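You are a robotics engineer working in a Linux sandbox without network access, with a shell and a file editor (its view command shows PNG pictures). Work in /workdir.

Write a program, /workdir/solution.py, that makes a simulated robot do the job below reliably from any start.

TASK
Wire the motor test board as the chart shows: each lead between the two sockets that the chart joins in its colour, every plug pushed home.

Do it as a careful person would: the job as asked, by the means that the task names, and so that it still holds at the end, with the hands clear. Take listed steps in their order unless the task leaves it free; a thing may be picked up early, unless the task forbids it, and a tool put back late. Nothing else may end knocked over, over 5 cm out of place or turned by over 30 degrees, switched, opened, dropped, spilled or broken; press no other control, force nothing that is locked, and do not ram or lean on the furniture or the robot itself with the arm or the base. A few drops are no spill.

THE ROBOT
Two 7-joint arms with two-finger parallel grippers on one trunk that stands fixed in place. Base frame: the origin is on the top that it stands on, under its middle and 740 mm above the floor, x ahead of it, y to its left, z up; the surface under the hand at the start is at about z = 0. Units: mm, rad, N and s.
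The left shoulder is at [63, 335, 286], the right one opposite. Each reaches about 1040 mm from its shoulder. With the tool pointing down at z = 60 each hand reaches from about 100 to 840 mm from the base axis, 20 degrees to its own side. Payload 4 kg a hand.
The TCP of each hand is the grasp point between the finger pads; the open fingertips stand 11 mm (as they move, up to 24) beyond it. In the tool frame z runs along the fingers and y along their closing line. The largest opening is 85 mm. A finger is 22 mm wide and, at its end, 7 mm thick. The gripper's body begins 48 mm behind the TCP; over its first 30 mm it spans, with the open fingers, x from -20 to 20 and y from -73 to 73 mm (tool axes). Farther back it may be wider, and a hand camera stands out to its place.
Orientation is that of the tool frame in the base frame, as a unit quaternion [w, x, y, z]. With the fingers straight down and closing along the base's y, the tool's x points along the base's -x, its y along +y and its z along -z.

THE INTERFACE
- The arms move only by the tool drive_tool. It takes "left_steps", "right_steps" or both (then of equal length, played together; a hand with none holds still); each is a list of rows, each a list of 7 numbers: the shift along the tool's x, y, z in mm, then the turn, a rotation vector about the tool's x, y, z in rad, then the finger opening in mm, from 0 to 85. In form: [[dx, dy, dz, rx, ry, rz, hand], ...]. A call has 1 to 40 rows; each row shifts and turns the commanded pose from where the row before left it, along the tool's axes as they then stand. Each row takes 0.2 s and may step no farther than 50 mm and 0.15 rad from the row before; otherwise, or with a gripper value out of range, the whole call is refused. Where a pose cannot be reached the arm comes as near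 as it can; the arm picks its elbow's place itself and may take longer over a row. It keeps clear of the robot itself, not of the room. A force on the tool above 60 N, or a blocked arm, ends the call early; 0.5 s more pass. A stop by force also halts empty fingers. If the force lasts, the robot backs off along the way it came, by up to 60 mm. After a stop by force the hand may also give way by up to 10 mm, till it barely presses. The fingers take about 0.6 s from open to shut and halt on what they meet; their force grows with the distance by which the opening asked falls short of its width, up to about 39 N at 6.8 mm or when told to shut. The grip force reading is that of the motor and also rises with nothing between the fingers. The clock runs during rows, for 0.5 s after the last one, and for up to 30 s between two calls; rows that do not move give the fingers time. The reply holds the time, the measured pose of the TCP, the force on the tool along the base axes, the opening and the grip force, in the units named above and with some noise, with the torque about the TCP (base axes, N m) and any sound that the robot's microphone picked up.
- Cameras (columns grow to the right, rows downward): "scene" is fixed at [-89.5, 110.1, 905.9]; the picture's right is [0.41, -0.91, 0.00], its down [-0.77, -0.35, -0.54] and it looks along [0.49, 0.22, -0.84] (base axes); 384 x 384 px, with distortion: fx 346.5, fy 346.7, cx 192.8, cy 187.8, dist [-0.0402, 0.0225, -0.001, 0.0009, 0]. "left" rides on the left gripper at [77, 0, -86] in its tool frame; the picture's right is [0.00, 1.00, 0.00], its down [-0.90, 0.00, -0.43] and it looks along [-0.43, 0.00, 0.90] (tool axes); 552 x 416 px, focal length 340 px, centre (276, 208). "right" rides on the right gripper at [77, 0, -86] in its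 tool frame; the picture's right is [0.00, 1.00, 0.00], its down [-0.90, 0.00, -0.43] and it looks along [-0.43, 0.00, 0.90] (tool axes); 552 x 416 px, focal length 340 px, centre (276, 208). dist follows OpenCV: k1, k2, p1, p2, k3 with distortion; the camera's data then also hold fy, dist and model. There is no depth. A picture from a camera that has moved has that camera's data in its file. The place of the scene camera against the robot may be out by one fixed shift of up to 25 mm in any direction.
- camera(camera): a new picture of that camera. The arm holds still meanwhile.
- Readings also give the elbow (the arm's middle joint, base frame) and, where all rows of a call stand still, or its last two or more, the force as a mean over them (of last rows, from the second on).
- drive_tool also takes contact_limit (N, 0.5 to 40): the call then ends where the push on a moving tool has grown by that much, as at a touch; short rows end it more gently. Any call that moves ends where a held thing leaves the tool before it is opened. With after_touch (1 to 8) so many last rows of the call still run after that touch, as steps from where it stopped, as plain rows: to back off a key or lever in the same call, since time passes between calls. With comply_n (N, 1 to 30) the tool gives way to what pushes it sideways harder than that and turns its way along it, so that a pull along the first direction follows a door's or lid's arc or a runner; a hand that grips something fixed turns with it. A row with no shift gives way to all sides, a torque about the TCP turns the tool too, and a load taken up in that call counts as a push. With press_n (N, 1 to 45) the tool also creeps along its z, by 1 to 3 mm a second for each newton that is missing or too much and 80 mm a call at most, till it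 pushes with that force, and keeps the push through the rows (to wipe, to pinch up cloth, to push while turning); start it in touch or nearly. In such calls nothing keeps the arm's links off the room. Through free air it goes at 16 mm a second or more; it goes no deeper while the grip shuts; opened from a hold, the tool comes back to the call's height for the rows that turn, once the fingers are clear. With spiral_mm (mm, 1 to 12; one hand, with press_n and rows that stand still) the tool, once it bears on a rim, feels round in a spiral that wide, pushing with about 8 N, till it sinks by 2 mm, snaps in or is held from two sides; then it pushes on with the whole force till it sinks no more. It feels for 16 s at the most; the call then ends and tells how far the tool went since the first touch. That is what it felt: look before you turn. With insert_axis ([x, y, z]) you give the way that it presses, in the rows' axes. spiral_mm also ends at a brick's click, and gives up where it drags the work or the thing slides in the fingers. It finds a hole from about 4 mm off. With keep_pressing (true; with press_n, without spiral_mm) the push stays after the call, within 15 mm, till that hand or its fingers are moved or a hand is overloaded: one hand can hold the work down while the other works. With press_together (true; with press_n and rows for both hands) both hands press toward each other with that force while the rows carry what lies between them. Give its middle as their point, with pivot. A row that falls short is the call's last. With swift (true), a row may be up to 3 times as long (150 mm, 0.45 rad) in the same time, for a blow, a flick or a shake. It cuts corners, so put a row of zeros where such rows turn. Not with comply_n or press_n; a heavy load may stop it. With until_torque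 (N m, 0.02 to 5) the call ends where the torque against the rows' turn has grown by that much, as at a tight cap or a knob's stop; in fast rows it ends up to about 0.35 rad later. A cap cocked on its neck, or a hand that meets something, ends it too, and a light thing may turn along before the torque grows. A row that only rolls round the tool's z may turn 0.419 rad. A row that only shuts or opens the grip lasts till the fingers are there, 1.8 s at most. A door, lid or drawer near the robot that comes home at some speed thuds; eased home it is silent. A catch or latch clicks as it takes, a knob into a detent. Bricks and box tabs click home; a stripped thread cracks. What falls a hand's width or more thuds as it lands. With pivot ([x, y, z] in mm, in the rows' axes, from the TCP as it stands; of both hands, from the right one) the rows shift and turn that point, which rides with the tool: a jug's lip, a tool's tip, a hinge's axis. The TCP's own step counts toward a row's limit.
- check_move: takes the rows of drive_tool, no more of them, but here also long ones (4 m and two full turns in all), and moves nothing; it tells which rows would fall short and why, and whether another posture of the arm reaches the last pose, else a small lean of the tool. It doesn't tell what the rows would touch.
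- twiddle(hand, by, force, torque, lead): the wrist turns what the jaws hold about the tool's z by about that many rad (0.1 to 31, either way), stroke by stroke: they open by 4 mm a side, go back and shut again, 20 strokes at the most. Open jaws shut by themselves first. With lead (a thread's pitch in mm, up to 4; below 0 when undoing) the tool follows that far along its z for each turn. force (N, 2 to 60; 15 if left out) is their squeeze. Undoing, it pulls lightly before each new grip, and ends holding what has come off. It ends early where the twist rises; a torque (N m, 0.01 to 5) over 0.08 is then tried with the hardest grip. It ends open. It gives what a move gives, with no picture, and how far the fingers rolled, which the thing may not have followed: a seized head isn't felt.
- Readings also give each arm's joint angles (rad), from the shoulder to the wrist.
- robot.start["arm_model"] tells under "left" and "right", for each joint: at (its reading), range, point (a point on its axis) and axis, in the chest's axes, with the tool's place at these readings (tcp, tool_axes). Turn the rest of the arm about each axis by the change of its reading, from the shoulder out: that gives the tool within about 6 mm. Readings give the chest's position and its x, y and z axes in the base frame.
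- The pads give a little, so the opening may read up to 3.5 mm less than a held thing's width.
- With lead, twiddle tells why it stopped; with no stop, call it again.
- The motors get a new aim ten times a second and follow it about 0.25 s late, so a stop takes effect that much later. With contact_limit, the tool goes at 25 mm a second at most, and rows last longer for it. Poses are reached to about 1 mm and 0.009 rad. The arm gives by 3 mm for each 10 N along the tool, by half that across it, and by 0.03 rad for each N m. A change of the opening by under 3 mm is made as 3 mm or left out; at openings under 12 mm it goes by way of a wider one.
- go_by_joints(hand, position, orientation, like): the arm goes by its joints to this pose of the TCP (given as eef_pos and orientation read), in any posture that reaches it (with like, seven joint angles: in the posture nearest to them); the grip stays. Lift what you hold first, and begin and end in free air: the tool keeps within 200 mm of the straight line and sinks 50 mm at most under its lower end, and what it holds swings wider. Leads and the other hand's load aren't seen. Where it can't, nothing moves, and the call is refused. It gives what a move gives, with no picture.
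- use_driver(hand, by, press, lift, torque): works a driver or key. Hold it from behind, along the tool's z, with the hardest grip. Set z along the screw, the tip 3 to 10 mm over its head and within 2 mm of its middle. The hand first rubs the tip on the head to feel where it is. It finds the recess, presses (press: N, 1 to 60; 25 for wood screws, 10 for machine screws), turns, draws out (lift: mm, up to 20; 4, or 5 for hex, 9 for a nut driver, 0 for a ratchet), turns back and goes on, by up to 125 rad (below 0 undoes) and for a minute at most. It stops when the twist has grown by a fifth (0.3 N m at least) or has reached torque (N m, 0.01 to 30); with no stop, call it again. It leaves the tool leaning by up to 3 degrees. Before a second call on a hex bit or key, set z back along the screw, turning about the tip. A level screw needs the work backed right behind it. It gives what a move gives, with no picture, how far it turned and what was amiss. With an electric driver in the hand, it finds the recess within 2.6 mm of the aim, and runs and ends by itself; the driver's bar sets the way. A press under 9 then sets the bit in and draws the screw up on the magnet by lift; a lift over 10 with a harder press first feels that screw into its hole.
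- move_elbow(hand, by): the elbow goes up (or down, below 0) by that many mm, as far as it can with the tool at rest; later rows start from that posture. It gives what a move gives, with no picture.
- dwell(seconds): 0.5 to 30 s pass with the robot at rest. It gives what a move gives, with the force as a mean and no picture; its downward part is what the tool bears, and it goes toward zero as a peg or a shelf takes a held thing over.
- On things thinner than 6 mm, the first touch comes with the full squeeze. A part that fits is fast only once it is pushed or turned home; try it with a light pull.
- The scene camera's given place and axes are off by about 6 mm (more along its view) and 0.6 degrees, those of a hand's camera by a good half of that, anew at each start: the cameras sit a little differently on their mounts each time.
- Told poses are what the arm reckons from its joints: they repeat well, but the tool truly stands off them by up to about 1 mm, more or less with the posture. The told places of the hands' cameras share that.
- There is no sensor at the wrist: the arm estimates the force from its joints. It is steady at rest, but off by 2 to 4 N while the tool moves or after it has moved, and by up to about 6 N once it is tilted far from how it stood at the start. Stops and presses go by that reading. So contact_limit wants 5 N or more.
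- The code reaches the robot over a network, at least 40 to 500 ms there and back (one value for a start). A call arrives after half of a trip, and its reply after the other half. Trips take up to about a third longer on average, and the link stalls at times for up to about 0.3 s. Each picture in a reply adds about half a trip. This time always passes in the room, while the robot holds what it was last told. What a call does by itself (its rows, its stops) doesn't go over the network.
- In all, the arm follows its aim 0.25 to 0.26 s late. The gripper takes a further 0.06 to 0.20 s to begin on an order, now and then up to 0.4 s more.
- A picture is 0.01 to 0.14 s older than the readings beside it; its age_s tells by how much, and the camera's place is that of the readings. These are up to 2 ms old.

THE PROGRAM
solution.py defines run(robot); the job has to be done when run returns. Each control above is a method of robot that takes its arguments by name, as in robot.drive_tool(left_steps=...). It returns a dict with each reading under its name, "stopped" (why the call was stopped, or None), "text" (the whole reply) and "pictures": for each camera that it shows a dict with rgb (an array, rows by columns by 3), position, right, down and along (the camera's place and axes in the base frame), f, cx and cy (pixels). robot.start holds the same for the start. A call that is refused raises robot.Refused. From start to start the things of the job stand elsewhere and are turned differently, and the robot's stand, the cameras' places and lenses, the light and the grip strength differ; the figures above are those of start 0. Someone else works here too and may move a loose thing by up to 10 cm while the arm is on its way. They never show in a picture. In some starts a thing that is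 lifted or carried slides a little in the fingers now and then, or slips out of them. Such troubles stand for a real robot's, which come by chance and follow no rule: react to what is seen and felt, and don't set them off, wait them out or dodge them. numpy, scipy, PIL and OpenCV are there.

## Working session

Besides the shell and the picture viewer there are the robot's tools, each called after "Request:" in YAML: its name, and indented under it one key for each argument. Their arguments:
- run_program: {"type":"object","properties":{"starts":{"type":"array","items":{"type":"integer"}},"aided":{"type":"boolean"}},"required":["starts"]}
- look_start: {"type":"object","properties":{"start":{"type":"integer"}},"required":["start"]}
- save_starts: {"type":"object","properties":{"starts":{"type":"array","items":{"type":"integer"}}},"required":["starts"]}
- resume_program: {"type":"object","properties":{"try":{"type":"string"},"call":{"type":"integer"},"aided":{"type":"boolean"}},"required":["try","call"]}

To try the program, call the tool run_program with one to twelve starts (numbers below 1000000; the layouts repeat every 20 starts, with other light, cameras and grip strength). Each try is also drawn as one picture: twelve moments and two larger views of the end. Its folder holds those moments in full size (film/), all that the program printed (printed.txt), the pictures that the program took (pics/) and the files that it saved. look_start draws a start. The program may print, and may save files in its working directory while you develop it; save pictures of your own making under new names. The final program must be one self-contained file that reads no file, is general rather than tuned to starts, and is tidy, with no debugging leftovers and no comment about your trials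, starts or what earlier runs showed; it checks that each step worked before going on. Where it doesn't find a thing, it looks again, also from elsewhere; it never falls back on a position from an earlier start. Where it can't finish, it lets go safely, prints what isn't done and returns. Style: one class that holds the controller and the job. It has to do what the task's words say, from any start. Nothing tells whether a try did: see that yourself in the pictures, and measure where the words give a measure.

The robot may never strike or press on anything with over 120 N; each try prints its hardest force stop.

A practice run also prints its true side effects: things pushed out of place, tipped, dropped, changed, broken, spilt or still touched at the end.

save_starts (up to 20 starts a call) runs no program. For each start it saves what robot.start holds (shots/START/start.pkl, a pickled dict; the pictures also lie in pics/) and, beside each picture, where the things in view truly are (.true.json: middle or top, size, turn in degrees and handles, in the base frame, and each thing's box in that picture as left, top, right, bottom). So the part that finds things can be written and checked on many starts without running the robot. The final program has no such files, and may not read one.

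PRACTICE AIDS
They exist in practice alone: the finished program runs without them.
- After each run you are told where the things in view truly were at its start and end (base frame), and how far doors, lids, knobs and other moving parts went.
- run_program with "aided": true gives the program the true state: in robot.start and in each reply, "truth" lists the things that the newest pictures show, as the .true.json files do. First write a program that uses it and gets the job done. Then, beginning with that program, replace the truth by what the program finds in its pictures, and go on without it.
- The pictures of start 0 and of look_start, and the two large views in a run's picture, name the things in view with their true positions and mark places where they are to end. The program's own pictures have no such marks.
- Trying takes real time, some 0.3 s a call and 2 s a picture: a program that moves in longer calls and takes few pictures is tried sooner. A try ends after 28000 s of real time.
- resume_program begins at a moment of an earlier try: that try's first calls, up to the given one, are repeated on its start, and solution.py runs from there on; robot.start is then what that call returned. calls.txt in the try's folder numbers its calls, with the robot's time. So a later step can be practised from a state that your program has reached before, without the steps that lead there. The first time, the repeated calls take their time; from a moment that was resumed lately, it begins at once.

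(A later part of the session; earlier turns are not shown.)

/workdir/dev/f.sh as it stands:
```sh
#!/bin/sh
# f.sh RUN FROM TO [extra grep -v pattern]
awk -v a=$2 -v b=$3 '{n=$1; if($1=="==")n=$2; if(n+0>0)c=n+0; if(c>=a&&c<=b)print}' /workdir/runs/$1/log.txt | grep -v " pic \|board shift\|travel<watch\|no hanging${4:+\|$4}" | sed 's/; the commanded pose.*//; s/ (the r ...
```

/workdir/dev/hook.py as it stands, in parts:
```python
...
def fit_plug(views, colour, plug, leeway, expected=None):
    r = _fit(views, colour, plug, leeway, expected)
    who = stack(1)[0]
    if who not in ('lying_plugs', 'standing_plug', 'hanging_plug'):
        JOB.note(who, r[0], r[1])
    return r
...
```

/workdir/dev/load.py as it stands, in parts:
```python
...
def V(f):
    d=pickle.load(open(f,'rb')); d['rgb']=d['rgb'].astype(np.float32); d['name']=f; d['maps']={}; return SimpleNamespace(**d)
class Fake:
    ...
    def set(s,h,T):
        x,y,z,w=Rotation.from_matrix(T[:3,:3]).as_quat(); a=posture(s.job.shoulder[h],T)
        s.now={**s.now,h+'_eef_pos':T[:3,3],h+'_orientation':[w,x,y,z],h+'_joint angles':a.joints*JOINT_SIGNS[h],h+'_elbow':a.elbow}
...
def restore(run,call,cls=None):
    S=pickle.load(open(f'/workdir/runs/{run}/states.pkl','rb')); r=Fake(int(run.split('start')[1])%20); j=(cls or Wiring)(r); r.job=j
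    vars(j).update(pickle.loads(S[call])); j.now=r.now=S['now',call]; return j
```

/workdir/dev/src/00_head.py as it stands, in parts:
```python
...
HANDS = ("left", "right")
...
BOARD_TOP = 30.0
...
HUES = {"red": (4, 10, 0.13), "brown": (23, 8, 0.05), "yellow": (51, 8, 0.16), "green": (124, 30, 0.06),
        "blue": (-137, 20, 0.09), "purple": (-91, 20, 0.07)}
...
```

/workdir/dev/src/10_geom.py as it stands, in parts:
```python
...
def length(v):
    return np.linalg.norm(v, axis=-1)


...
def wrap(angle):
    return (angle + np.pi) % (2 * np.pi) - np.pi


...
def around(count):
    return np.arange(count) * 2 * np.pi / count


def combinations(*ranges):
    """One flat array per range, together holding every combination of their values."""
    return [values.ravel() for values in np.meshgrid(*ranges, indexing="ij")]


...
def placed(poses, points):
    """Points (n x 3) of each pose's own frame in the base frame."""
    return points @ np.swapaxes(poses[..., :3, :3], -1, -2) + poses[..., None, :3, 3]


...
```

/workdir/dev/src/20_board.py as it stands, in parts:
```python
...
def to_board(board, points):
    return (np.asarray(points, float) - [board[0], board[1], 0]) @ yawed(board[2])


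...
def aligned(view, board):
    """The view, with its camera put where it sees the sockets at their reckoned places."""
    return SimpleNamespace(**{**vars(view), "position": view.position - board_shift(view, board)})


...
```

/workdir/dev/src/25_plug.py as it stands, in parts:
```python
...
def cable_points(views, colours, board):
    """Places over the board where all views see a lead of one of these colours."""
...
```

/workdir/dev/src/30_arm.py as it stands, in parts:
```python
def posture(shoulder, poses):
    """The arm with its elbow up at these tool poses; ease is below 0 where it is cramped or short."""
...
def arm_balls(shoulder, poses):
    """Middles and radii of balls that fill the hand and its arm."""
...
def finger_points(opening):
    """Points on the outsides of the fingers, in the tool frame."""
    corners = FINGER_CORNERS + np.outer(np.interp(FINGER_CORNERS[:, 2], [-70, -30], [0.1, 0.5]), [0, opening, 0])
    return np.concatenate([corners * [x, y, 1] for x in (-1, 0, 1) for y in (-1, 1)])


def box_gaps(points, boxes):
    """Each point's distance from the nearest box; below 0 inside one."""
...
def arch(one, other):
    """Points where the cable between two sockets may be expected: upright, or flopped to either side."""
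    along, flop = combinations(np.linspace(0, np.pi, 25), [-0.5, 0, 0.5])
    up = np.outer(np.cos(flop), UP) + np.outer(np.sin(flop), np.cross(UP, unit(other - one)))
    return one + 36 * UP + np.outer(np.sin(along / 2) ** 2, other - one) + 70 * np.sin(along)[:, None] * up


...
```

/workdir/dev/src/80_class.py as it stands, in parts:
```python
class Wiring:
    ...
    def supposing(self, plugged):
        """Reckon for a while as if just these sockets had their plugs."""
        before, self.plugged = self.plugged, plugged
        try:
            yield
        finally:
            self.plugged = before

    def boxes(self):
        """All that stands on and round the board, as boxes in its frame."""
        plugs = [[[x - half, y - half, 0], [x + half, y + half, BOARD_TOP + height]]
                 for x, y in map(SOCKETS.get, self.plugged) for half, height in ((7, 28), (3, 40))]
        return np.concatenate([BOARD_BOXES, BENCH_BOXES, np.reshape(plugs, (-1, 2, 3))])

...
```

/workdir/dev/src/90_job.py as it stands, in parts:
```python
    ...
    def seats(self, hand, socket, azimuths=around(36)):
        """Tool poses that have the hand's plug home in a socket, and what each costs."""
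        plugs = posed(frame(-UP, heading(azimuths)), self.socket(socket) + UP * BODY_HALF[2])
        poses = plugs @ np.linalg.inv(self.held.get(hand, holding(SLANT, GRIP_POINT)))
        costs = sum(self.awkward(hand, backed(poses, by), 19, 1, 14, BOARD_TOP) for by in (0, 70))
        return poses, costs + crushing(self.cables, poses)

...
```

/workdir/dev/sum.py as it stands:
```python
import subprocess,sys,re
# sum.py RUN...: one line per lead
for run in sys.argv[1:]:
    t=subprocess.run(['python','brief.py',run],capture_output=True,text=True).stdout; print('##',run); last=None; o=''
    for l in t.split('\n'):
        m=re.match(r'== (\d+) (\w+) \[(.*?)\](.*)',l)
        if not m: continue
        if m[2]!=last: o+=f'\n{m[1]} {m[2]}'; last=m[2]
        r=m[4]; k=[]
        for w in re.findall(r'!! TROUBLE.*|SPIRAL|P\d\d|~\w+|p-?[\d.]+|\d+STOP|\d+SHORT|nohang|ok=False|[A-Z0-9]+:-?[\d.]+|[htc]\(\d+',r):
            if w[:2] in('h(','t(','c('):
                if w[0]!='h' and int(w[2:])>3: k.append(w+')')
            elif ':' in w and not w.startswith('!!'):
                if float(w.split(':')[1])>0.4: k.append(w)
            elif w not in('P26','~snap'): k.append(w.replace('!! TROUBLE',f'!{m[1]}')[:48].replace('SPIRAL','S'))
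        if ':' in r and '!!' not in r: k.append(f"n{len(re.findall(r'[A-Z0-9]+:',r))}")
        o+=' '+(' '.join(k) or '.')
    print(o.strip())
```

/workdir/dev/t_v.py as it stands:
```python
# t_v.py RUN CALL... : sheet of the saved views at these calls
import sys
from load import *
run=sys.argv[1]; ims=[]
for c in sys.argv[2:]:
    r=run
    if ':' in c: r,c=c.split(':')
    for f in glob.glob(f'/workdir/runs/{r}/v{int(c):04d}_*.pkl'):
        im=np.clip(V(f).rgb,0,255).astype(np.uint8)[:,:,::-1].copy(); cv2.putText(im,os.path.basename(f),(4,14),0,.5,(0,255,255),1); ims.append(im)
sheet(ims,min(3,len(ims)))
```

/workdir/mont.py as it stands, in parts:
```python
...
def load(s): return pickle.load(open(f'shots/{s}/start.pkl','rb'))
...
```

```bash
cd /workdir/dev; export OMP_NUM_THREADS=1; cat > t_x.py <<'E'
from load import *
j=restore('029_start63',425); j.colour='yellow'
for sock,pl in (('2',j.plugged),('MED',j.plugged)):
  p,c=j.seats('left',sock); B=j.boxes(); B=B[B[:,1,2]>BOARD_TOP]
  for i in range(0,36):
    m,r=arm_balls(j.shoulder['left'],p[i]); gb=box_gaps(to_board(j.board,m),B)-r; gf=box_gaps(to_board(j.board,placed(p[i],finger_points(19))),B)
    if min(gb.min(),gf.min())>-4: print(sock,i*10,'ball',gb.argmin(),round(gb.min(),1),'finger',finger_points(19)[gf.argmin()],round(gf.min(),1),'ease',[round(float(posture(j.shoulder[h],p[i]).ease),2) for h in HANDS])
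E
python t_x.py; sed -n '42,56p' src/30_arm.py
```

```text
2 20 ball 2 1.3 finger [  8.  -23.5   4. ] 0.9 ease [0.66, 0.7]
2 30 ball 2 -2.2 finger [  8.  -23.5   4. ] -0.9 ease [0.57, 0.66]
2 60 ball 2 -3.4 finger [ 11.  -16.5   8. ] 4.6 ease [0.27, 0.62]
2 120 ball 1 -3.4 finger [11.  16.5  8. ] 4.6 ease [-0.76, 0.64]
2 150 ball 1 -2.1 finger [ 8.  23.5  4. ] -0.9 ease [0.04, 0.39]
2 160 ball 1 1.4 finger [ 8.  23.5  4. ] 1.1 ease [0.12, 0.3]
2 170 ball 1 5.7 finger [ 0.  23.5  4. ] 3.1 ease [0.22, 0.2]
2 180 ball 2 10.1 finger [-8.  23.5 17. ] 4.5 ease [0.32, 0.1]
2 190 ball 2 5.5 finger [  0.  -23.5   4. ] 3.1 ease [0.42, -0.0]
2 200 ball 2 1.3 finger [  8.  -23.5   4. ] 0.9 ease [0.52, -0.1]
2 210 ball 2 -2.2 finger [  8.  -23.5   4. ] -0.9 ease [0.62, -0.18]
2 240 ball 2 -3.4 finger [ 11.  -16.5   8. ] 4.6 ease [0.63, -0.76]
2 300 ball 1 -3.4 finger [11.  16.5  8. ] 4.6 ease [0.43, 0.16]
2 330 ball 1 -2.1 finger [ 8.  23.5  4. ] -0.9 ease [0.49, 0.45]
MED 80 ball 0 -1.4 finger [-13.   49.5 -21. ] -1.1 ease [0.21, 0.53]
MED 90 ball 0 -1.7 finger [-8.  23.5 17. ] -0.5 ease [0.15, 0.57]
MED 100 ball 0 -1.4 finger [-8.  23.5 17. ] -0.7 ease [0.09, 0.63]
MED 110 ball 1 -0.3 finger [-8.  23.5 17. ] -0.1 ease [-0.26, 0.69]
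MED 120 ball 1 -3.4 finger [ 19.   19.5 -22. ] 1.6 ease [-0.64, 0.72]
MED 150 ball 1 -2.0 finger [ 8.  23.5  4. ] 4.1 ease [0.09, 0.45]
MED 160 ball 1 1.9 finger [ 8.  23.5  4. ] 5.2 ease [0.15, 0.35]
MED 170 ball 1 6.7 finger [ 0.  23.5  4. ] 8.1 ease [0.2, 0.25]
MED 180 ball 2 11.7 finger [-8.  23.5 17. ] 9.5 ease [0.29, 0.15]
MED 190 ball 2 6.5 finger [  0.  -23.5   4. ] 8.1 ease [0.38, 0.05]
MED 200 ball 2 1.7 finger [  8.  -23.5   4. ] 5.1 ease [0.49, -0.03]
MED 210 ball 2 -2.1 finger [  8.  -23.5   4. ] 4.1 ease [0.59, -0.24]
def finger_points(opening):
    """Points on the outsides of the fingers, in the tool frame."""
    corners = FINGER_CORNERS + np.outer(np.interp(FINGER_CORNERS[:, 2], [-70, -30], [0.1, 0.5]), [0, opening, 0])
    return np.concatenate([corners * [x, y, 1] for x in (-1, 0, 1) for y in (-1, 1)])


def box_gaps(points, boxes):
    """Each point's distance from the nearest box; below 0 inside one."""
    gaps = []
    for some in np.array_split(points.reshape(-1, 1, 3), points.size // 3000 + 1):
        beyond = np.maximum(boxes[:, 0] - some, some - boxes[:, 1])
        gaps.append((length(np.maximum(beyond, 0)) + np.minimum(beyond.max(-1), 0)).min(-1))
    return np.concatenate(gaps).reshape(points.shape[:-1])
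```

```bash
cd /workdir/dev; W=150 ./f.sh 029_start62 724 800 "travel<\|move_elbow\|settle" ; echo; W=150 ./f.sh 029_start65 404 530 "travel<\|move_elbow\|settle"
```

```text
724 t=1482  grip<regroup l=1 | [351.1 245.4 421.5] F[ 0.9  1.1 -1.8] w22.1
== 724 advance blue held=[] plugged=['1', '2', '3', 'A', 'HIGH', 'LOW', 'MED', 'RUN', 'START']
   inspect 2:0.0 MED:-0.2 HIGH:-0.5 3:-0.2 1:0.5 LOW:0.5 RUN:0.2 A:-0.2 START:0.0 907
== 733 advance blue held=[] plugged=['1', '2', '3', 'A', 'HIGH', 'LOW', 'MED', 'RUN', 'START']
749 t=1542  pinch<pick l=4 | [504.6 240.5  48.3] F[-1.1  1.5 -1.3] w21.6
750 t=1544  pinch<pick l=6 contact_limit=9 | [505.1 241.4  28.6] F[-0.6  0.6 -0.3] w21.6
751 t=1544  grip<pinch l=1 | [505.1 241.1  28.2] F[ 0.3  1.6 -1.6] w16.0
752 t=1546  grip<pinch l=1 | [505.1 241.2  28.3] F[ 0.1  1.4 -1.7] w22.5
!! TROUBLE the fingers missed the blue plug
753 t=1553  withdraw<regroup l=18 contact_limit=15 | [505.  241.1 193.8] F[ 0.1 -0.4 -2.5] w22.5
== 753 advance blue held=[] plugged=['1', '2', '3', 'A', 'HIGH', 'LOW', 'MED', 'RUN', 'START']
770 t=1595  pinch<pick l=4 | [503.4 237.2  48.6] F[ 0.2 -0.2 -2.4] w22.1
771 t=1597  pinch<pick l=5 contact_limit=9 | [504.9 236.9  29.5] F[ 0.1 -0.1 -1. ] w22.1
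772 t=1598  grip<pinch l=1 | [504.8 237.   29.5] F[ 0.2 -0.1 -1. ] w16.0
773 t=1599  grip<pinch l=1 | [504.8 237.   29.4] F[ 0.1  0.1 -1. ] w21.6
!! TROUBLE the fingers missed the blue plug
774 t=1606  withdraw<regroup l=20 contact_limit=15 | [485.7 164.3 189.7] F[-0.4  0.2 -1.2] w21.6
== 774 advance blue held=[] plugged=['1', '2', '3', 'A', 'HIGH', 'LOW', 'MED', 'RUN', 'START']
790 t=1645  pinch<pick l=4 | [503.9 242.9  48.1] F[-0.5  1.   0. ] w22.1
791 t=1647  pinch<pick l=5 contact_limit=9 | [504.2 242.1  27.6] F[-0.6  0.8 -0.9] w22.1
792 t=1648  grip<pinch l=1 | [504.2 241.9  28.9] F[-0.2  1.   0.6] w16.0
793 t=1649  grip<pinch l=1 | [504.1 241.9  28.7] F[-0.7  1.  -0.8] w22.5
!! TROUBLE the fingers missed the blue plug
794 t=1656  withdraw<regroup l=18 contact_limit=15 | [503.6 242.3 193.5] F[-0.4  1.7 -1.9] w22.5
== 794 advance blue held=[] plugged=['1', '2', '3', 'A', 'HIGH', 'LOW', 'MED', 'RUN', 'START']

   inspect 2:0.2 MED:0.0 HIGH:-0.8 3:0.0 1:0.2 LOW:0.0 339
== 404 advance purple held=[] plugged=['1', '2', '3', 'HIGH', 'LOW', 'MED']
419 t=917  pinch<pick l=4 | [ 479.6 -117.4   49.1] F[-1.4  1.3 -1.3] w22.1
420 t=919  pinch<pick l=5 contact_limit=9 | [ 478.6 -118.1   29.6] F[-1.3  0.   1.3] w22.1
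421 t=920  grip<pinch l=1 | [ 478.7 -118.1   29.8] F[-1.1  0.   1.4] w16.9
422 t=921  grip<pinch l=1 | [ 478.7 -118.1   29.8] F[-1.2  0.   1.3] w22.4
!! TROUBLE the fingers missed the purple plug
423 t=929  withdraw<regroup l=18 contact_limit=15 | [ 478.7 -118.   195.2] F[-1.6  0.9 -2.3] w22.4
== 423 advance purple held=[] plugged=['1', '2', '3', 'HIGH', 'LOW', 'MED']
439 t=964  pinch<pick r=4 | [ 478.5 -114.    49.1] F[0.4 1.  1.9] w21.6
440 t=966  pinch<pick r=5 contact_limit=9 | [ 478.7 -114.4   29.7] F[ 0.2 -1.3  0.6] w22.1
441 t=967  grip<pinch r=1 | [ 478.8 -114.2   30.1] F[ 0.4 -1.1  0.9] w16.9
442 t=968  grip<pinch r=1 | [ 478.9 -114.6   30.1] F[ 0.5 -0.4  1.1] w22.4
!! TROUBLE the fingers missed the purple plug
443 t=975  withdraw<regroup r=17 contact_limit=15 | [ 478.6 -114.1  181.1] F[ 1.6 -0.3  0.1] w22.4
== 443 advance purple held=[] plugged=['1', '2', '3', 'HIGH', 'LOW', 'MED']
460 t=1013  pinch<pick r=4 | [ 477.2 -116.6   48.4] F[-0.5  0.2  2. ] w22.4
461 t=1014  pinch<pick r=5 contact_limit=9 | [ 478.6 -115.4   28.7] F[ 1.  -1.8  2.1] w22.4
462 t=1016  grip<pinch r=1 | [ 478.5 -115.4   28.9] F[ 1.1 -1.7  2.2] w16.9
463 t=1017  grip<pinch r=1 | [ 478.5 -115.4   28.8] F[ 1.  -1.8  2.1] w22.4
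!! TROUBLE the fingers missed the purple plug
464 t=1025  withdraw<regroup r=18 contact_limit=15 | [ 479.3 -115.6  193.2] F[ 0.8 -0.8  1.2] w22.4
== 464 advance purple held=[] plugged=['1', '2', '3', 'HIGH', 'LOW', 'MED']
479 t=1056  pinch<pick l=3 | [ 483.2 -112.3   49.5] F[-1.3  2.  -0.4] w22.1
480 t=1058  pinch<pick l=5 contact_limit=9 | [ 482.7 -112.    30.6] F[-0.3  0.3 -1. ] w22.1
481 t=1059  grip<pinch l=1 | [ 483.2 -112.3   29.9] F[-1.   1.2 -1.2] w16.9
482 t=1060  grip<pinch l=1 | [ 483.2 -112.3   29.9] F[-1.   1.1 -1.2] w22.4
!! TROUBLE the fingers missed the purple plug
483 t=1068  withdraw<regroup l=18 contact_limit=15 | [503.9 -89.1 192.5] F[-0.8  0.2 -2.5] w22.4
== 483 advance purple held=[] plugged=['1', '2', '3', 'HIGH', 'LOW', 'MED']
501 t=1109  pinch<pick r=4 | [ 481.6 -114.3   51. ] F[-0.3 -1.5  0.6] w21.6
502 t=1110  pinch<pick r=6 contact_limit=9 | [ 480.5 -114.7   30. ] F[0.4 0.  1.2] w21.6
503 t=1112  grip<pinch r=1 | [ 480.4 -114.7   30. ] F[ 0.  -0.3  1.4] w16.9
504 t=1113  grip<pinch r=1 | [ 480.4 -114.7   29.9] F[ 0.  -0.4  1.1] w22.4
!! TROUBLE the fingers missed the purple plug
505 t=1120  withdraw<regroup r=18 contact_limit=15 | [454.6 -77.9 188. ] F[ 0.3 -2.  -0.8] w22.4
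== 505 advance purple held=[] plugged=['1', '2', '3', 'HIGH', 'LOW', 'MED']
522 t=1156  pinch<pick r=4 | [ 480.7 -112.3   48.5] F[-0.2 -0.5  0.8] w22.4
523 t=1158  pinch<pick r=5 contact_limit=9 | [ 480.3 -113.6   29.4] F[ 0.3 -0.8  1.9] w22.4
524 t=1159  grip<pinch r=1 | [ 480.3 -113.7   29.3] F[ 0.1 -0.9  1.4] w16.4
525 t=1160  grip<pinch r=1 | [ 480.3 -113.7   29.2] F[ 0.1 -0.9  1.4] w22.1
!! TROUBLE the fingers missed the purple plug
526 t=1167  withdraw<regroup r=17 contact_limit=15 | [ 480.9 -113.3  194.6] F[ 0.6 -0.4  0.4] w22.1
== 526 advance purple held=[] plugged=['1', '2', '3', 'HIGH', 'LOW', 'MED']
```

```bash
cd /workdir/dev; export OMP_NUM_THREADS=1; ls /workdir/runs/029_start62 | grep "v07[3-9]\|v08[01]" | tr '\n' ' '; ls /workdir/runs/029_start65 | grep "v04[01]\|v05[34]" | tr '\n' ' '; python t_v.py 029_start62 $(ls /workdir/runs/029_start62 | grep "v07[34].*pinch" | cut -c2-5) $(ls /workdir/runs/029_start62 | grep "v08[01].*pinch" | cut -c2-5 | head -1) $(ls /workdir/runs/029_start65 | grep "v041.*pinch" | cut -c2-5 | sed 's/^/029_start65:/') $(ls /workdir/runs/029_start65 | grep "v05[34].*pinch" | cut -c2-5 | head -1| sed 's/^/029_start65:/')
```

```text
v0730_inspect_r.pkl v0733_inspect_l.pkl v0736_survey_r.pkl v0738_survey_r.pkl v0741_survey_l.pkl v0743_survey_l.pkl v0745_pinch_l.pkl v0747_pinch_l.pkl v0756_survey_r.pkl v0758_survey_r.pkl v0761_survey_l.pkl v0763_survey_l.pkl v0766_pinch_l.pkl v0769_pinch_l.pkl v0777_survey_r.pkl v0779_survey_r.pkl v0782_survey_l.pkl v0784_survey_l.pkl v0786_pinch_l.pkl v0788_pinch_l.pkl v0797_survey_r.pkl v0799_survey_r.pkl v0802_survey_l.pkl v0804_survey_l.pkl v0807_pinch_l.pkl v0809_pinch_l.pkl v0817_watch_r.pkl v0819_watch_r.pkl v0401_inspect_r.pkl v0404_inspect_r.pkl v0406_survey_r.pkl v0408_survey_r.pkl v0411_survey_l.pkl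 v0413_survey_l.pkl v0415_pinch_l.pkl v0417_pinch_l.pkl v0530_survey_r.pkl v0533_survey_l.pkl v0535_survey_l.pkl v0538_pinch_r.pkl v0541_pinch_r.pkl v0549_survey_r.pkl 
```

View /workdir/view/a.png

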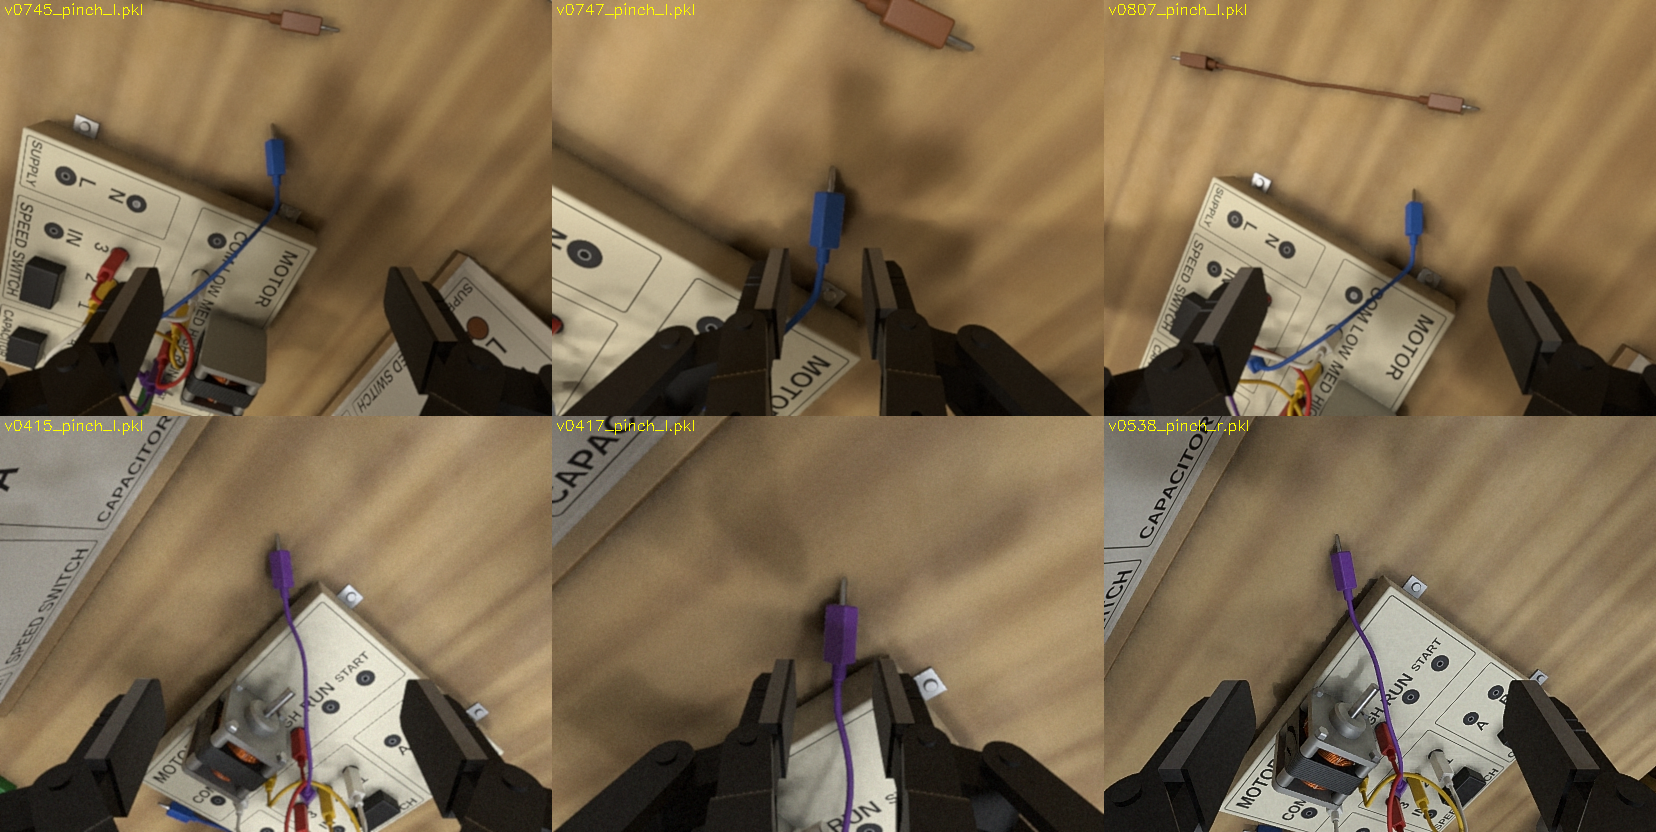

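```bash
cd /workdir/dev; export OMP_NUM_THREADS=1; python sum.py 029_start62 | tail -4 | cut -c1-700; W=150 ./f.sh 029_start62 998 1050 "move_elbow\|settle" | head -50;  W=150 ./f.sh 029_start62 1190 1215 "move_elbow\|settle" | head -40
```

```text
515 green . . . . p-0.2 !580 a plug has slipped from the fingers 1:0.5 LOW:0.5 n9 ~pop 602STOP 603STOP ~pop !602 a move was stopped: stopped in row 5 (left  . p-0.2 p6.8 P35 p6.2 P44 p5.8 p6.2 ~closerSTARTproud ~closerBhome 1:0.5 LOW:0.5 START:5.8 n9 !673 no room for the right hand . S p0.0 1:0.5 LOW:0.5 n9
700 blue . ~thud !719 a plug has slipped from the fingers 1:0.5 LOW:0.5 n9 !733 the fingers missed the blue plug !753 the fingers missed the blue plug !774 the fingers missed the blue plug . c(9) . . p-0.2 p3.8 P35 p-0.8 1:0.5 LOW:0.5 n11
896 brown . . . . p-0.5 p11.2 ~closerLhome 1:0.5 LOW:0.5 n13
972 purple p-1.0 !972 the fingers missed the plug in socket RUN ~closerRUNproud 1:0.5 LOW:0.5 n13 ~pop !998 the hanging purple plug is not seen between !1042 the hanging purple plug is not seen betwee !1088 the hanging purple plug is not seen betwee 1:0.5 LOW:0.5 n12 . ok=False . . . !1202 no free way for the left hand !1203 no free way for the left hand !1203 no free way for the left hand . . . . p-0.2 S p-0.5 1:0.5 LOW:0.5 n14
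998 t=2058  rise<attempt r=22 | [315.4  90.  313.2] F[ 1.9 -1.  -2.2] w12.0
== 998 advance purple held=['right'] plugged=['1', '2', '3', 'A', 'COM', 'HIGH', 'IN', 'L', 'LOW', 'MED', 'N', 'START']
999 t=2069  travel<take r=40 | [352.2 -13.3 406.9] F[-0.9 -0.7 -1.5] w12.0
1000 t=2073  travel<take r=16 | [359.7  33.1 375.6] F[ 2.2 -1.8 -0.2] w12.0
   best_fit sup0.58 at [335.7  40.6 217.3] pin [ 13.1  11.  -54.7]
   best_fit sup0.57 at [335.7  40.6 217.3] pin [ 13.1  10.9 -54.7]
   best_fit sup0.46 at [336.2  41.2 217.5] pin [ 14.7  13.4 -53.7]
   best_fit sup0.26 at [337.   53.6 223. ] pin [ 14.1  17.2 -52.8]
   best_fit sup0.22 at [337.1  56.4 224.4] pin [ 14.9  23.7 -50. ]
   best_fit sup0.25 at [337.1  56.5 224. ] pin [ 12.9   6.5 -55.4]
   best_fit sup0.16 at [358.2  73.7 235.4] pin [ -4.  -15.8 -54.9]
   best_fit sup0.22 at [361.   76.4 238.3] pin [ -4.5 -12.5 -55.7]
   best_fit sup0.23 at [361.1  75.9 238.3] pin [ -4.8 -12.3 -55.8]
   best_fit sup0.19 at [341.3 108.1 249.2] pin [  5.1 -29.2 -49.1]
   best_fit sup0.10 at [342.1 108.1 249.1] pin [  0.7 -36.7 -44. ]
   best_fit sup0.17 at [341.5 108.2 249.4] pin [  4.4 -29.3 -49. ]
   best_fit sup0.14 at [378.8 104.8 251.2] pin [ -4.7 -19.3 -53.7]
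   best_fit sup0.18 at [378.5 100.4 251.6] pin [-10.2 -20.3 -52.6]
   best_fit sup0.18 at [378.4 100.4 249.7] pin [ -6.4 -15.1 -54.9]
   best_fit sup0.58 at [335.7  40.7 217.4] pin [ 13.1  11.  -54.7]
   best_fit sup0.32 at [334.3  39.6 223.8] pin [ 11.7   9.4 -55.3]
   best_fit sup0.46 at [336.2  41.2 217.6] pin [ 14.6  13.4 -53.8]
   best_fit sup0.57 at [335.7  40.7 217.3] pin [ 13.1  11.  -54.7]
   best_fit sup0.58 at [335.7  40.7 217.3] pin [ 13.1  11.  -54.7]
   best_fit sup0.46 at [336.2  41.3 217.6] pin [ 14.7  13.6 -53.7]
   best_fit sup0.57 at [335.7  40.6 217.3] pin [ 13.1  11.  -54.7]
   best_fit sup0.58 at [335.7  40.6 217.3] pin [ 13.1  11.  -54.7]
   best_fit sup0.46 at [336.2  41.3 217.6] pin [ 14.8  13.6 -53.7]
   best_fit sup0.58 at [335.7  40.7 217.4] pin [ 13.   10.8 -54.8]
   best_fit sup0.58 at [335.7  40.7 217.4] pin [ 13.   10.8 -54.8]
   best_fit sup0.46 at [336.2  41.3 217.6] pin [ 14.5  13.2 -53.9]
   best_fit sup0.58 at [335.7  40.7 217.3] pin [ 13.   10.8 -54.8]
   best_fit sup0.58 at [335.7  40.7 217.3] pin [ 13.   10.8 -54.8]
   best_fit sup0.46 at [336.2  41.3 217.6] pin [ 14.6  13.3 -53.8]
   best_fit sup0.57 at [335.7  40.6 217.3] pin [ 13.   10.7 -54.8]
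   best_fit sup0.58 at [335.7  40.6 217.3] pin [ 13.   10.8 -54.8]
   best_fit sup0.44 at [334.9  39.4 216.6] pin [ 11.1   8.9 -55.5]
   hang [-33.8 -28.4   7.3] sup0.00 at [335.7  40.6 217.3] pin [ 13.1  11.  -54.7]
   best_fit sup0.57 at [335.7  40.7 217.2] pin [ 13.1  11.  -54.7]
   best_fit sup0.57 at [335.7  40.6 217.1] pin [ 13.   11.  -54.7]
   best_fit sup0.46 at [336.1  41.2 217.2] pin [ 15.1  14.3 -53.4]
   best_fit sup0.25 at [337.   53.8 222.8] pin [ 14.2  17.1 -52.8]
   best_fit sup0.23 at [336.8  53.9 223.6] pin [ 12.1   0.1 -56. ]
   best_fit sup0.25 at [336.8  53.2 222.8] pin [ 13.5  13.1 -54.1]
   best_fit sup0.17 at [357.5  72.3 235.3] pin [ -2.1 -12.9 -55.8]
   best_fit sup0.22 at [360.6  75.9 238. ] pin [ -4.4 -12.4 -55.8]
   best_fit sup0.22 at [360.9  75.6 238.1] pin [ -4.5 -11.9 -55.9]
   best_fit sup0.14 at [378.6 104.6 251.1] pin [ -4.7 -20.3 -53.4]
   best_fit sup0.18 at [378.2 100.  251.4] pin [-10.  -19.9 -52.8]
   best_fit sup0.18 at [378.2 100.3 251.5] pin [ -8.8 -19.5 -53.2]
   best_fit sup0.48 at [115.8 125.6 231.9] pin [  1.1  -0.9 -57.3]
   best_fit sup0.54 at [116.1 125.6 232. ] pin [  2.   -0.4 -57.3]
   best_fit sup0.54 at [116.1 125.6 232. ] pin [  2.   -0.4 -57.3]
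   best_fit sup0.22 at [126.2 120.2 241.6] pin [ 12.7  -5.7 -55.6]
   best_fit sup0.24 at [126.  120.9 242.7] pin [  9.6  -5.  -56.3]
   best_fit sup0.27 at [127.3 120.2 239. ] pin [  1.1  -0.4 -57.3]
   best_fit sup0.24 at [ 98.  134.4 213.9] pin [-25.9  12.7 -49.5]
   best_fit sup0.23 at [ 99.  134.2 214.8] pin [-25.3  13.1 -49.7]
   best_fit sup0.23 at [ 98.3 134.5 213.6] pin [-25.8  13.4 -49.4]
   best_fit sup0.19 at [ 74.9 146.  204.8] pin [ 23.9 -10.9 -50.9]
   best_fit sup0.18 at [ 74.8 146.1 204.9] pin [ 24.5 -11.5 -50.5]
   best_fit sup0.17 at [ 74.6 146.2 205.6] pin [ 29.9 -14.6 -46.6]
   best_fit sup0.15 at [ 76.  118.3 210.8] pin [ 39.6   6.  -41. ]
   best_fit sup0.14 at [ 72.6 117.8 209. ] pin [ 39.6   5.4 -41. ]
   best_fit sup0.16 at [ 74.8 118.4 210.1] pin [ 40.1   5.4 -40.6]
   best_fit sup0.47 at [115.8 125.6 232. ] pin [  1.5  -1.  -57.3]
   best_fit sup0.35 at [116.  125.7 236.3] pin [  2.7  -0.4 -57.2]
   best_fit sup0.54 at [116.2 125.6 232.1] pin [  2.1  -0.4 -57.3]
   best_fit sup0.48 at [115.8 125.6 231.9] pin [  1.   -0.9 -57.3]
   best_fit sup0.54 at [116.2 125.6 232. ] pin [  2.   -0.4 -57.3]
   best_fit sup0.54 at [116.2 125.6 232. ] pin [  2.   -0.4 -57.3]
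   best_fit sup0.48 at [115.8 125.6 231.9] pin [  1.1  -0.9 -57.3]
   best_fit sup0.54 at [116.2 125.6 232. ] pin [  2.   -0.4 -57.3]
   best_fit sup0.54 at [116.2 125.6 232. ] pin [  2.   -0.4 -57.3]
   best_fit sup0.47 at [115.9 125.6 231.9] pin [  1.3  -0.9 -57.3]
   best_fit sup0.32 at [116.  125.7 236.3] pin [  2.6  -0.4 -57.2]
   best_fit sup0.53 at [116.2 125.6 232.2] pin [  2.7  -0.5 -57.2]
   best_fit sup0.48 at [115.8 125.6 231.9] pin [  1.   -0.9 -57.3]
   best_fit sup0.54 at [116.2 125.6 232. ] pin [  2.   -0.4 -57.3]
   best_fit sup0.54 at [116.2 125.6 232. ] pin [  2.   -0.4 -57.3]
   best_fit sup0.48 at [115.8 125.6 231.8] pin [  1.   -0.9 -57.3]
   best_fit sup0.54 at [116.2 125.6 232. ] pin [  1.9  -0.4 -57.3]
   best_fit sup0.54 at [116.2 125.6 232. ] pin [  2.   -0.4 -57.3]
   hang [  1.4 -27.6  22. ] sup0.00 at [116.2 125.6 232. ] pin [  2.   -0.4 -57.3]
   best_fit sup0.49 at [115.8 125.6 231.9] pin [  0.9  -0.9 -57.3]
   best_fit sup0.54 at [116.2 125.6 232. ] pin [  1.9  -0.4 -57.3]
   best_fit sup0.54 at [116.2 125.6 232. ] pin [  1.9  -0.4 -57.3]
   best_fit sup0.23 at [127.4 119.7 243.6] pin [ 16.6  -7.9 -54.3]
   best_fit sup0.24 at [125.5 121.1 242.4] pin [  9.7  -5.  -56.3]
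   best_fit sup0.29 at [127.3 120.1 239. ] pin [  0.5  -0.1 -57.3]
```

```bash
cd /workdir/dev; export OMP_NUM_THREADS=1; sed -i "s/'standing_plug', 'hanging_plug')/'standing_plug', 'hanging_plug', 'best_fit')/" hook.py; sed -i 's/no hanging\${4/no hanging\\|best_fit${4/' f.sh; W=150 ./f.sh 029_start62 998 1042 "move_elbow\|settle" | head -40;  W=150 ./f.sh 029_start62 1196 1212 "move_elbow\|settle" | head -30; python t_v.py 029_start62 $(ls /workdir/runs/029_start62 | grep "v10[01]" | cut -c2-5 | tail -6)
```

```text
998 t=2058  rise<attempt r=22 | [315.4  90.  313.2] F[ 1.9 -1.  -2.2] w12.0
== 998 advance purple held=['right'] plugged=['1', '2', '3', 'A', 'COM', 'HIGH', 'IN', 'L', 'LOW', 'MED', 'N', 'START']
999 t=2069  travel<take r=40 | [352.2 -13.3 406.9] F[-0.9 -0.7 -1.5] w12.0
1000 t=2073  travel<take r=16 | [359.7  33.1 375.6] F[ 2.2 -1.8 -0.2] w12.0
   hang [-33.8 -28.4   7.3] sup0.00 at [335.7  40.6 217.3] pin [ 13.1  11.  -54.7]
   hang [-33.8 -28.4   7.2] sup0.00 at [335.7  40.7 217.2] pin [ 13.2  11.3 -54.6]
1007 t=2086  close_in<take l=5 | [321.1  59.6 261.5] F[-0.7 -0.6 -0.6] w85.3
   close_in sup0.53 at [336.1  41.3 217.6] pin [ 13.2  10.4 -54.8]
1009 t=2087  close_in<take l=3 | [330.9  50.6 236.7] F[-0.6 -1.2 -0.8] w85.3
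   close_in sup0.05 at [336.8  41.7 216.6] pin [ 13.7  10.3 -54.7]
   hang [-43.6 -42.6   1.4] sup0.00 at [325.9  26.4 211.4] pin [ 10.2   6.4 -56. ]
   hang [-38.3 -35.3   5.3] sup0.00 at [331.2  33.8 215.3] pin [ 10.1   6.4 -56. ]
   hang [-37.3 -35.4  -0.3] sup0.00 at [332.2  33.7 209.7] pin [ 11.8   7.8 -55.5]
   hang [-30.5 -25.9   5.3] sup0.00 at [339.   43.2 215.3] pin [ 13.8  10.5 -54.6]
   hang [-30.5 -27.    4.5] sup0.00 at [339.   42.  214.5] pin [ 13.6   9.5 -54.9]
1023 t=2107  close_in<take l=6 | [327.7  61.6 260.5] F[-1.   0.  -1.6] w85.3
   close_in sup0.53 at [339.4  42.7 214.9] pin [ 14.1   9.3 -54.8]
1025 t=2108  close_in<take l=3 | [334.7  53.3 233.2] F[-0.3  0.1 -1.3] w85.3
   close_in sup0.04 at [339.2  43.2 213.9] pin [ 14.4   9.3 -54.7]
   hang [-32.1 -22.8  10. ] sup0.00 at [337.4  46.3 220. ] pin [ 12.5  11.2 -54.8]
   hang [-35.3 -27.3   4.2] sup0.00 at [334.2  41.7 214.2] pin [ 11.8   9.7 -55.2]
   hang [-35.7 -34.5  -1.2] sup0.00 at [333.8  34.5 208.8] pin [ 11.1   6.1 -55.9]
   hang [-30.9 -27.9   2.4] sup0.00 at [338.6  41.2 212.4] pin [ 13.2   8.8 -55.1]
   hang [-30.9 -26.8   3.3] sup0.00 at [338.6  42.2 213.3] pin [ 13.2   9.3 -55. ]
1039 t=2127  close_in<take l=6 | [327.8  61.8 259.9] F[-0.4  0.7 -2. ] w85.3
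   close_in sup0.56 at [338.9  42.7 213.7] pin [ 13.8   9.4 -54.8]
1041 t=2129  close_in<take l=4 | [334.5  52.4 230.9] F[-0.2  0.5 -0.7] w85.3
   close_in sup0.05 at [336.4  42.4 213.3] pin [ 13.6   9.4 -54.9]
!! TROUBLE the hanging purple plug is not seen between the fingers
== 1042 advance purple held=['right'] plugged=['1', '2', '3', 'A', 'COM', 'HIGH', 'IN', 'L', 'LOW', 'MED', 'N', 'START']
   close_in sup0.47 at [117.5 124.6 232.9] pin [  2.2  -0.1 -57.3]
1197 t=2413  grip<take r=1 | [125.9 118.4 248.6] F[ 1.2 -0.5  0.6] w12.0
   check_hold sup0.46 at [115.6 125.  232.1] pin [  2.1  -0.5 -57.3]
   hold right [-0.8  0.8 20.5] slant 36.1 ok=True
1199 t=2414  take<attempt l=4 r=4 | [ 47.1 172.3 320.1] F[ 1.2  0.7 -0.8] w12.0 | [183.5 134.6 320. ] F[-0.1  0.6 -1.3] w12.0
== 1199 advance purple held=['left', 'right'] plugged=['1', '2', '3', 'A', 'COM', 'HIGH', 'IN', 'L', 'LOW', 'MED', 'N', 'START']
1200 t=2416  hand_over<attempt l=3 r=3 | [ 52.2 169.7 254.9] F[-0.4 -1.6 -0.8] w12.0 | [150.5 143.9 377. ] F[ 1.  -2.2 -1.2] w12.0 ELBl179/910
1201 t=2418  grip<hand_over l=1 | [ 52.3 169.7 254.9] F[ 0.1 -1.2 -0.8] w85.3 ELBl179/910
1202 t=2419  hand_over<attempt l=4 | [ 21.2 178.1 293.2] F[ 1.2 -1.1 -1.9] w85.3 ELBl186/913
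== 1202 advance purple held=['right'] plugged=['1', '2', '3', 'A', 'COM', 'HIGH', 'IN', 'L', 'LOW', 'MED', 'N', 'START']
1203 t=2424  travel<take r=20 | [360.1  32.3 375.1] F[ 0.4 -1.7  0.6] w12.0 ELBl186/913
!! TROUBLE no free way for the left hand
== 1203 advance purple held=['right'] plugged=['1', '2', '3', 'A', 'COM', 'HIGH', 'IN', 'L', 'LOW', 'MED', 'N', 'START']
!! TROUBLE no free way for the left hand
== 1203 advance purple held=['right'] plugged=['1', '2', '3', 'A', 'COM', 'HIGH', 'IN', 'L', 'LOW', 'MED', 'N', 'START']
!! TROUBLE no free way for the left hand
1204 t=2443  travel<rest l=40 | [126.7 658.9 355. ] F[ 0.1  0.  -1.9] w85.3
1205 t=2444  travel<rest l=2 | [ 63.9 674.9 354.2] F[ 0.3  0.4 -1.4] w85.3
1206 t=2455  travel<lay_down r=40 | [ 318.8 -114.7  352.6] F[ 0.6  2.2 -0.2] w12.0
1207 t=2458  travel<lay_down r=10 | [291.5 -79.9 281.2] F[ 0.2 -0.9  0.9] w12.0
1208 t=2462  lay_down<put_down r=20 | [172.3  40.8  51.5] F[ 0.1 -1.5 -0.9] w12.0
1209 t=2463  grip<put_down r=1 | [172.2  41.1  51.4] F[ 0.6 -1.6 -0.4] w30.0
1210 t=2469  withdraw<put_down r=15 contact_limit=15 | [172.4  41.2 186.1] F[-0.5  0.1 -2.2] w30.0
== 1210 advance purple held=[] plugged=['1', '2', '3', 'A', 'COM', 'HIGH', 'IN', 'L', 'LOW', 'MED', 'N', 'START']
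1211 t=2476  travel<rest l=2 | [ 61.2 735.9 354.9] F[-0.1  0.  -0.4] w85.3
```

View /workdir/view/a.png

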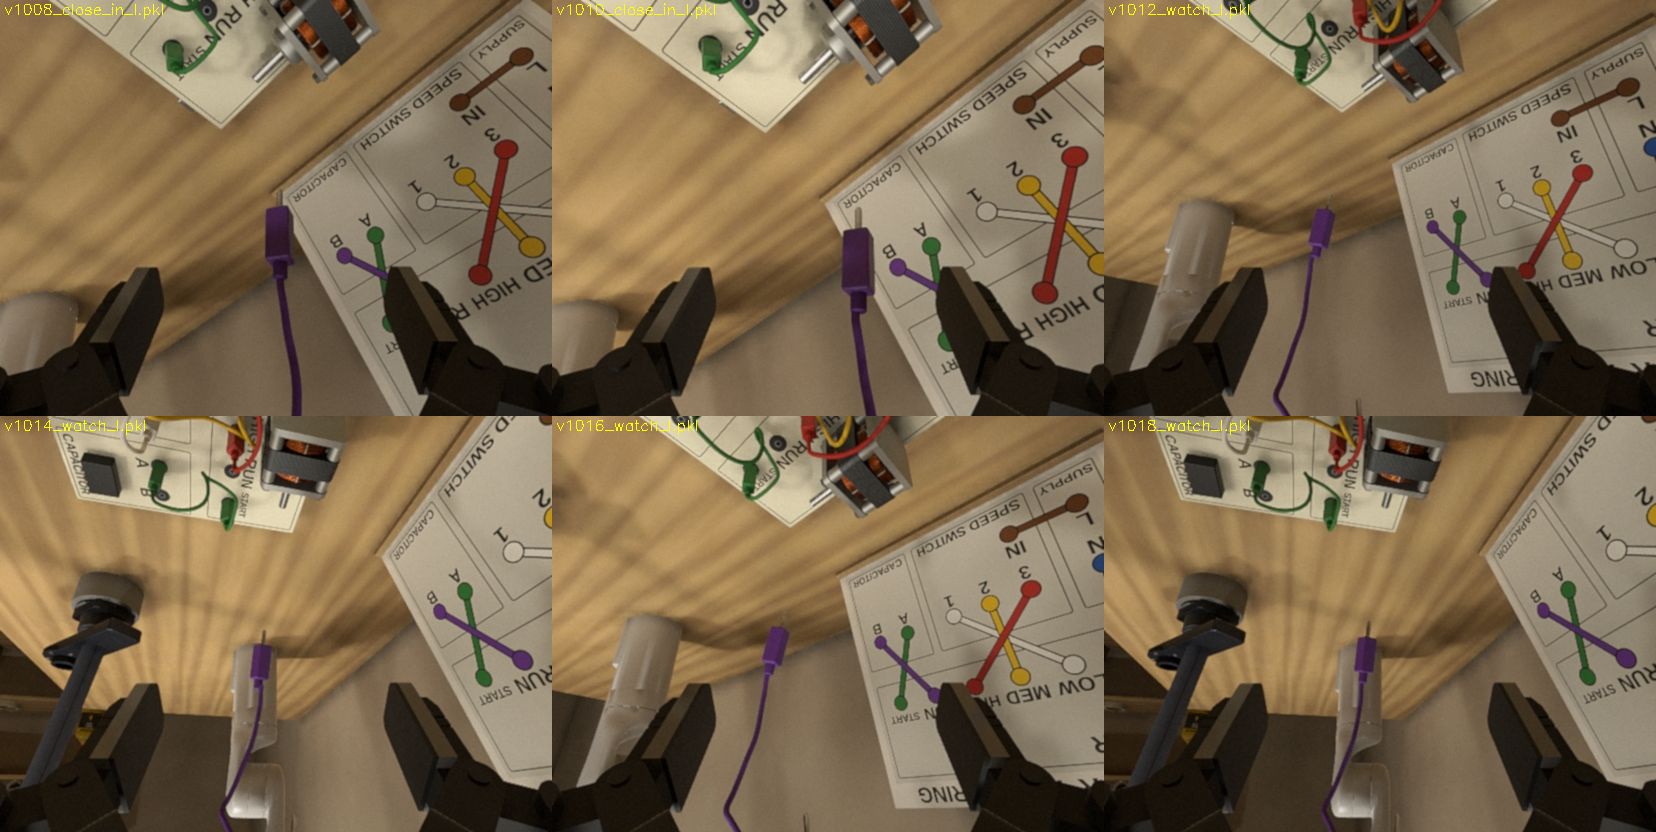

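```bash
cd /workdir/dev; export OMP_NUM_THREADS=1; cp -r src src_v3; sed -n '/^def crowded/,$p;/^def rows_along/,/^def paced/p' src/30_arm.py; cat > t_x.py <<'E'
from load import *
FINGER_PATH=np.array([[[-11,-19,-140],[11,19,0]]],float)
for run,call,sock,used in (('029_start63',318,'1',(247.7,-80.5,61.6)),('029_start63',360,'1',(257.7,-80.9,62.7)),('029_start62',594,'A',(276.7,114.7,61.6)),('029_start63',610,'A',(264.7,-123.9,62)),('029_start72',620,'A',(382.6,244.5,61.8)),('029_start65',628,'A',None),('029_start72',321,'1',None)):
    S=pickle.load(open(f'/workdir/runs/{run}/states.pkl','rb')); call=min((k for k in S if not isinstance(k,tuple)),key=lambda k:abs(k-call))
    j=restore(run,call); vs=[V(f) for f in sorted(glob.glob(f'/workdir/runs/{run}/v*_inspect_*.pkl')) if int(f.split('/v')[-1][:4])<=call][-3:]
    vs=[aligned(v,j.board) for v in vs]
    cols={c for c in HUES if c!=j.colour and j.plugged&set(j.chart[c])}
    own=j.cables; pts=cable_points(vs,cols,j.board)
    if j.colour!='white': pts=np.vstack([pts,arch(*map(j.socket,j.chart['white']))])
    sock=[s for s in j.chart[j.colour] if s in j.plugged][0]
    az=j.standing[sock][0]; print('##',run,call,j.colour,sock)
    for h in HANDS:
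        q,t=combinations(around(4),np.radians([0,-10,10,-20,20]))
        with j.supposing(j.plugged-{sock}):
            j.cables=own; P,c0=j.seats(h,sock,az+q+t); j.cables=pts; P,c1=j.seats(h,sock,az+q+t)
        g=box_gaps(placed(np.linalg.inv(P),pts),FINGER_PATH).min(-1)
        for k in range(4):
            ids=[i for i in range(20) if q[i]==around(4)[k] and c1[i]<100]
            if ids:
                i=min(ids,key=lambda i:c1[i]+5*abs(t[i])); print(' ',h,round(np.degrees(wrap(az+q[i]+t[i]-j.board[2]))),round(np.degrees(t[i])),'old %.1f new %.1f gap %.0f'%(c0[i],c1[i],g[i]),'USED' if used and length(P[i,:3,3]-used)<3.5 else '')
E
python t_x.py
```

```text
def rows_along(poses, opening):
    """The rows of drive_tool that lead through these poses from the first on."""
    steps = np.linalg.inv(poses[:-1]) @ poses[1:]
    return np.column_stack([steps[:, :3, 3], turn_of(steps[:, :3, :3]), np.full(len(steps), opening)])


def paced(path, step, gentle=False):
def crowded(gaps, need, want):
    """A cost for clearances: 0 from the wanted one on, 100 or more below the needed one."""
    return np.maximum(1 - gaps / want, 0) + 100 * ((gaps < need) + np.maximum(need - gaps, 0) / want)
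## 029_start63 318 white 1
  left -42 0 old 3.7 new 1.4 gap -11 
  left -112 20 old 0.9 new 0.9 gap -2 USED
  right -42 0 old 3.5 new 1.2 gap -11 
## 029_start63 360 white 1
  left -66 0 old 2.8 new 1.5 gap 1 USED
  right -66 0 old 3.8 new 2.4 gap 1 USED
## 029_start62 594 green A
  left -14 0 old 1.4 new 0.9 gap 1 USED
  left 76 0 old 5.4 new 4.8 gap -9 
  right -14 0 old 1.4 new 0.9 gap 1 USED
  right 76 0 old 6.2 new 5.6 gap -9 
  right 166 0 old 3.5 new 2.6 gap -3 
## 029_start63 610 green A
  left -13 0 old 1.5 new 1.2 gap 4 USED
  left 77 0 old 6.3 new 6.3 gap -9 
  right -13 0 old 1.4 new 1.2 gap 4 USED
  right 97 20 old 5.4 new 3.7 gap -7 
## 029_start72 620 green A
  left 111 0 old 3.0 new 3.0 gap -11 USED
  left 1 -20 old 3.4 new 1.4 gap 5 
  right -169 -10 old 2.9 new 2.9 gap -6 
  right 1 -20 old 3.4 new 1.4 gap 5 
## 029_start65 627 green A
  left -60 0 old 1.2 new 0.8 gap 42 
  left -130 20 old 0.9 new 0.5 gap 45 
  right -60 0 old 0.4 new 0.0 gap 42 
  right 120 0 old 3.4 new 2.4 gap 10 
## 029_start72 320 white 1
  left -50 0 old 3.5 new 0.8 gap 2 
  right -50 0 old 4.5 new 1.8 gap 2 
  right -140 0 old 0.7 new 0.3 gap 21 
```

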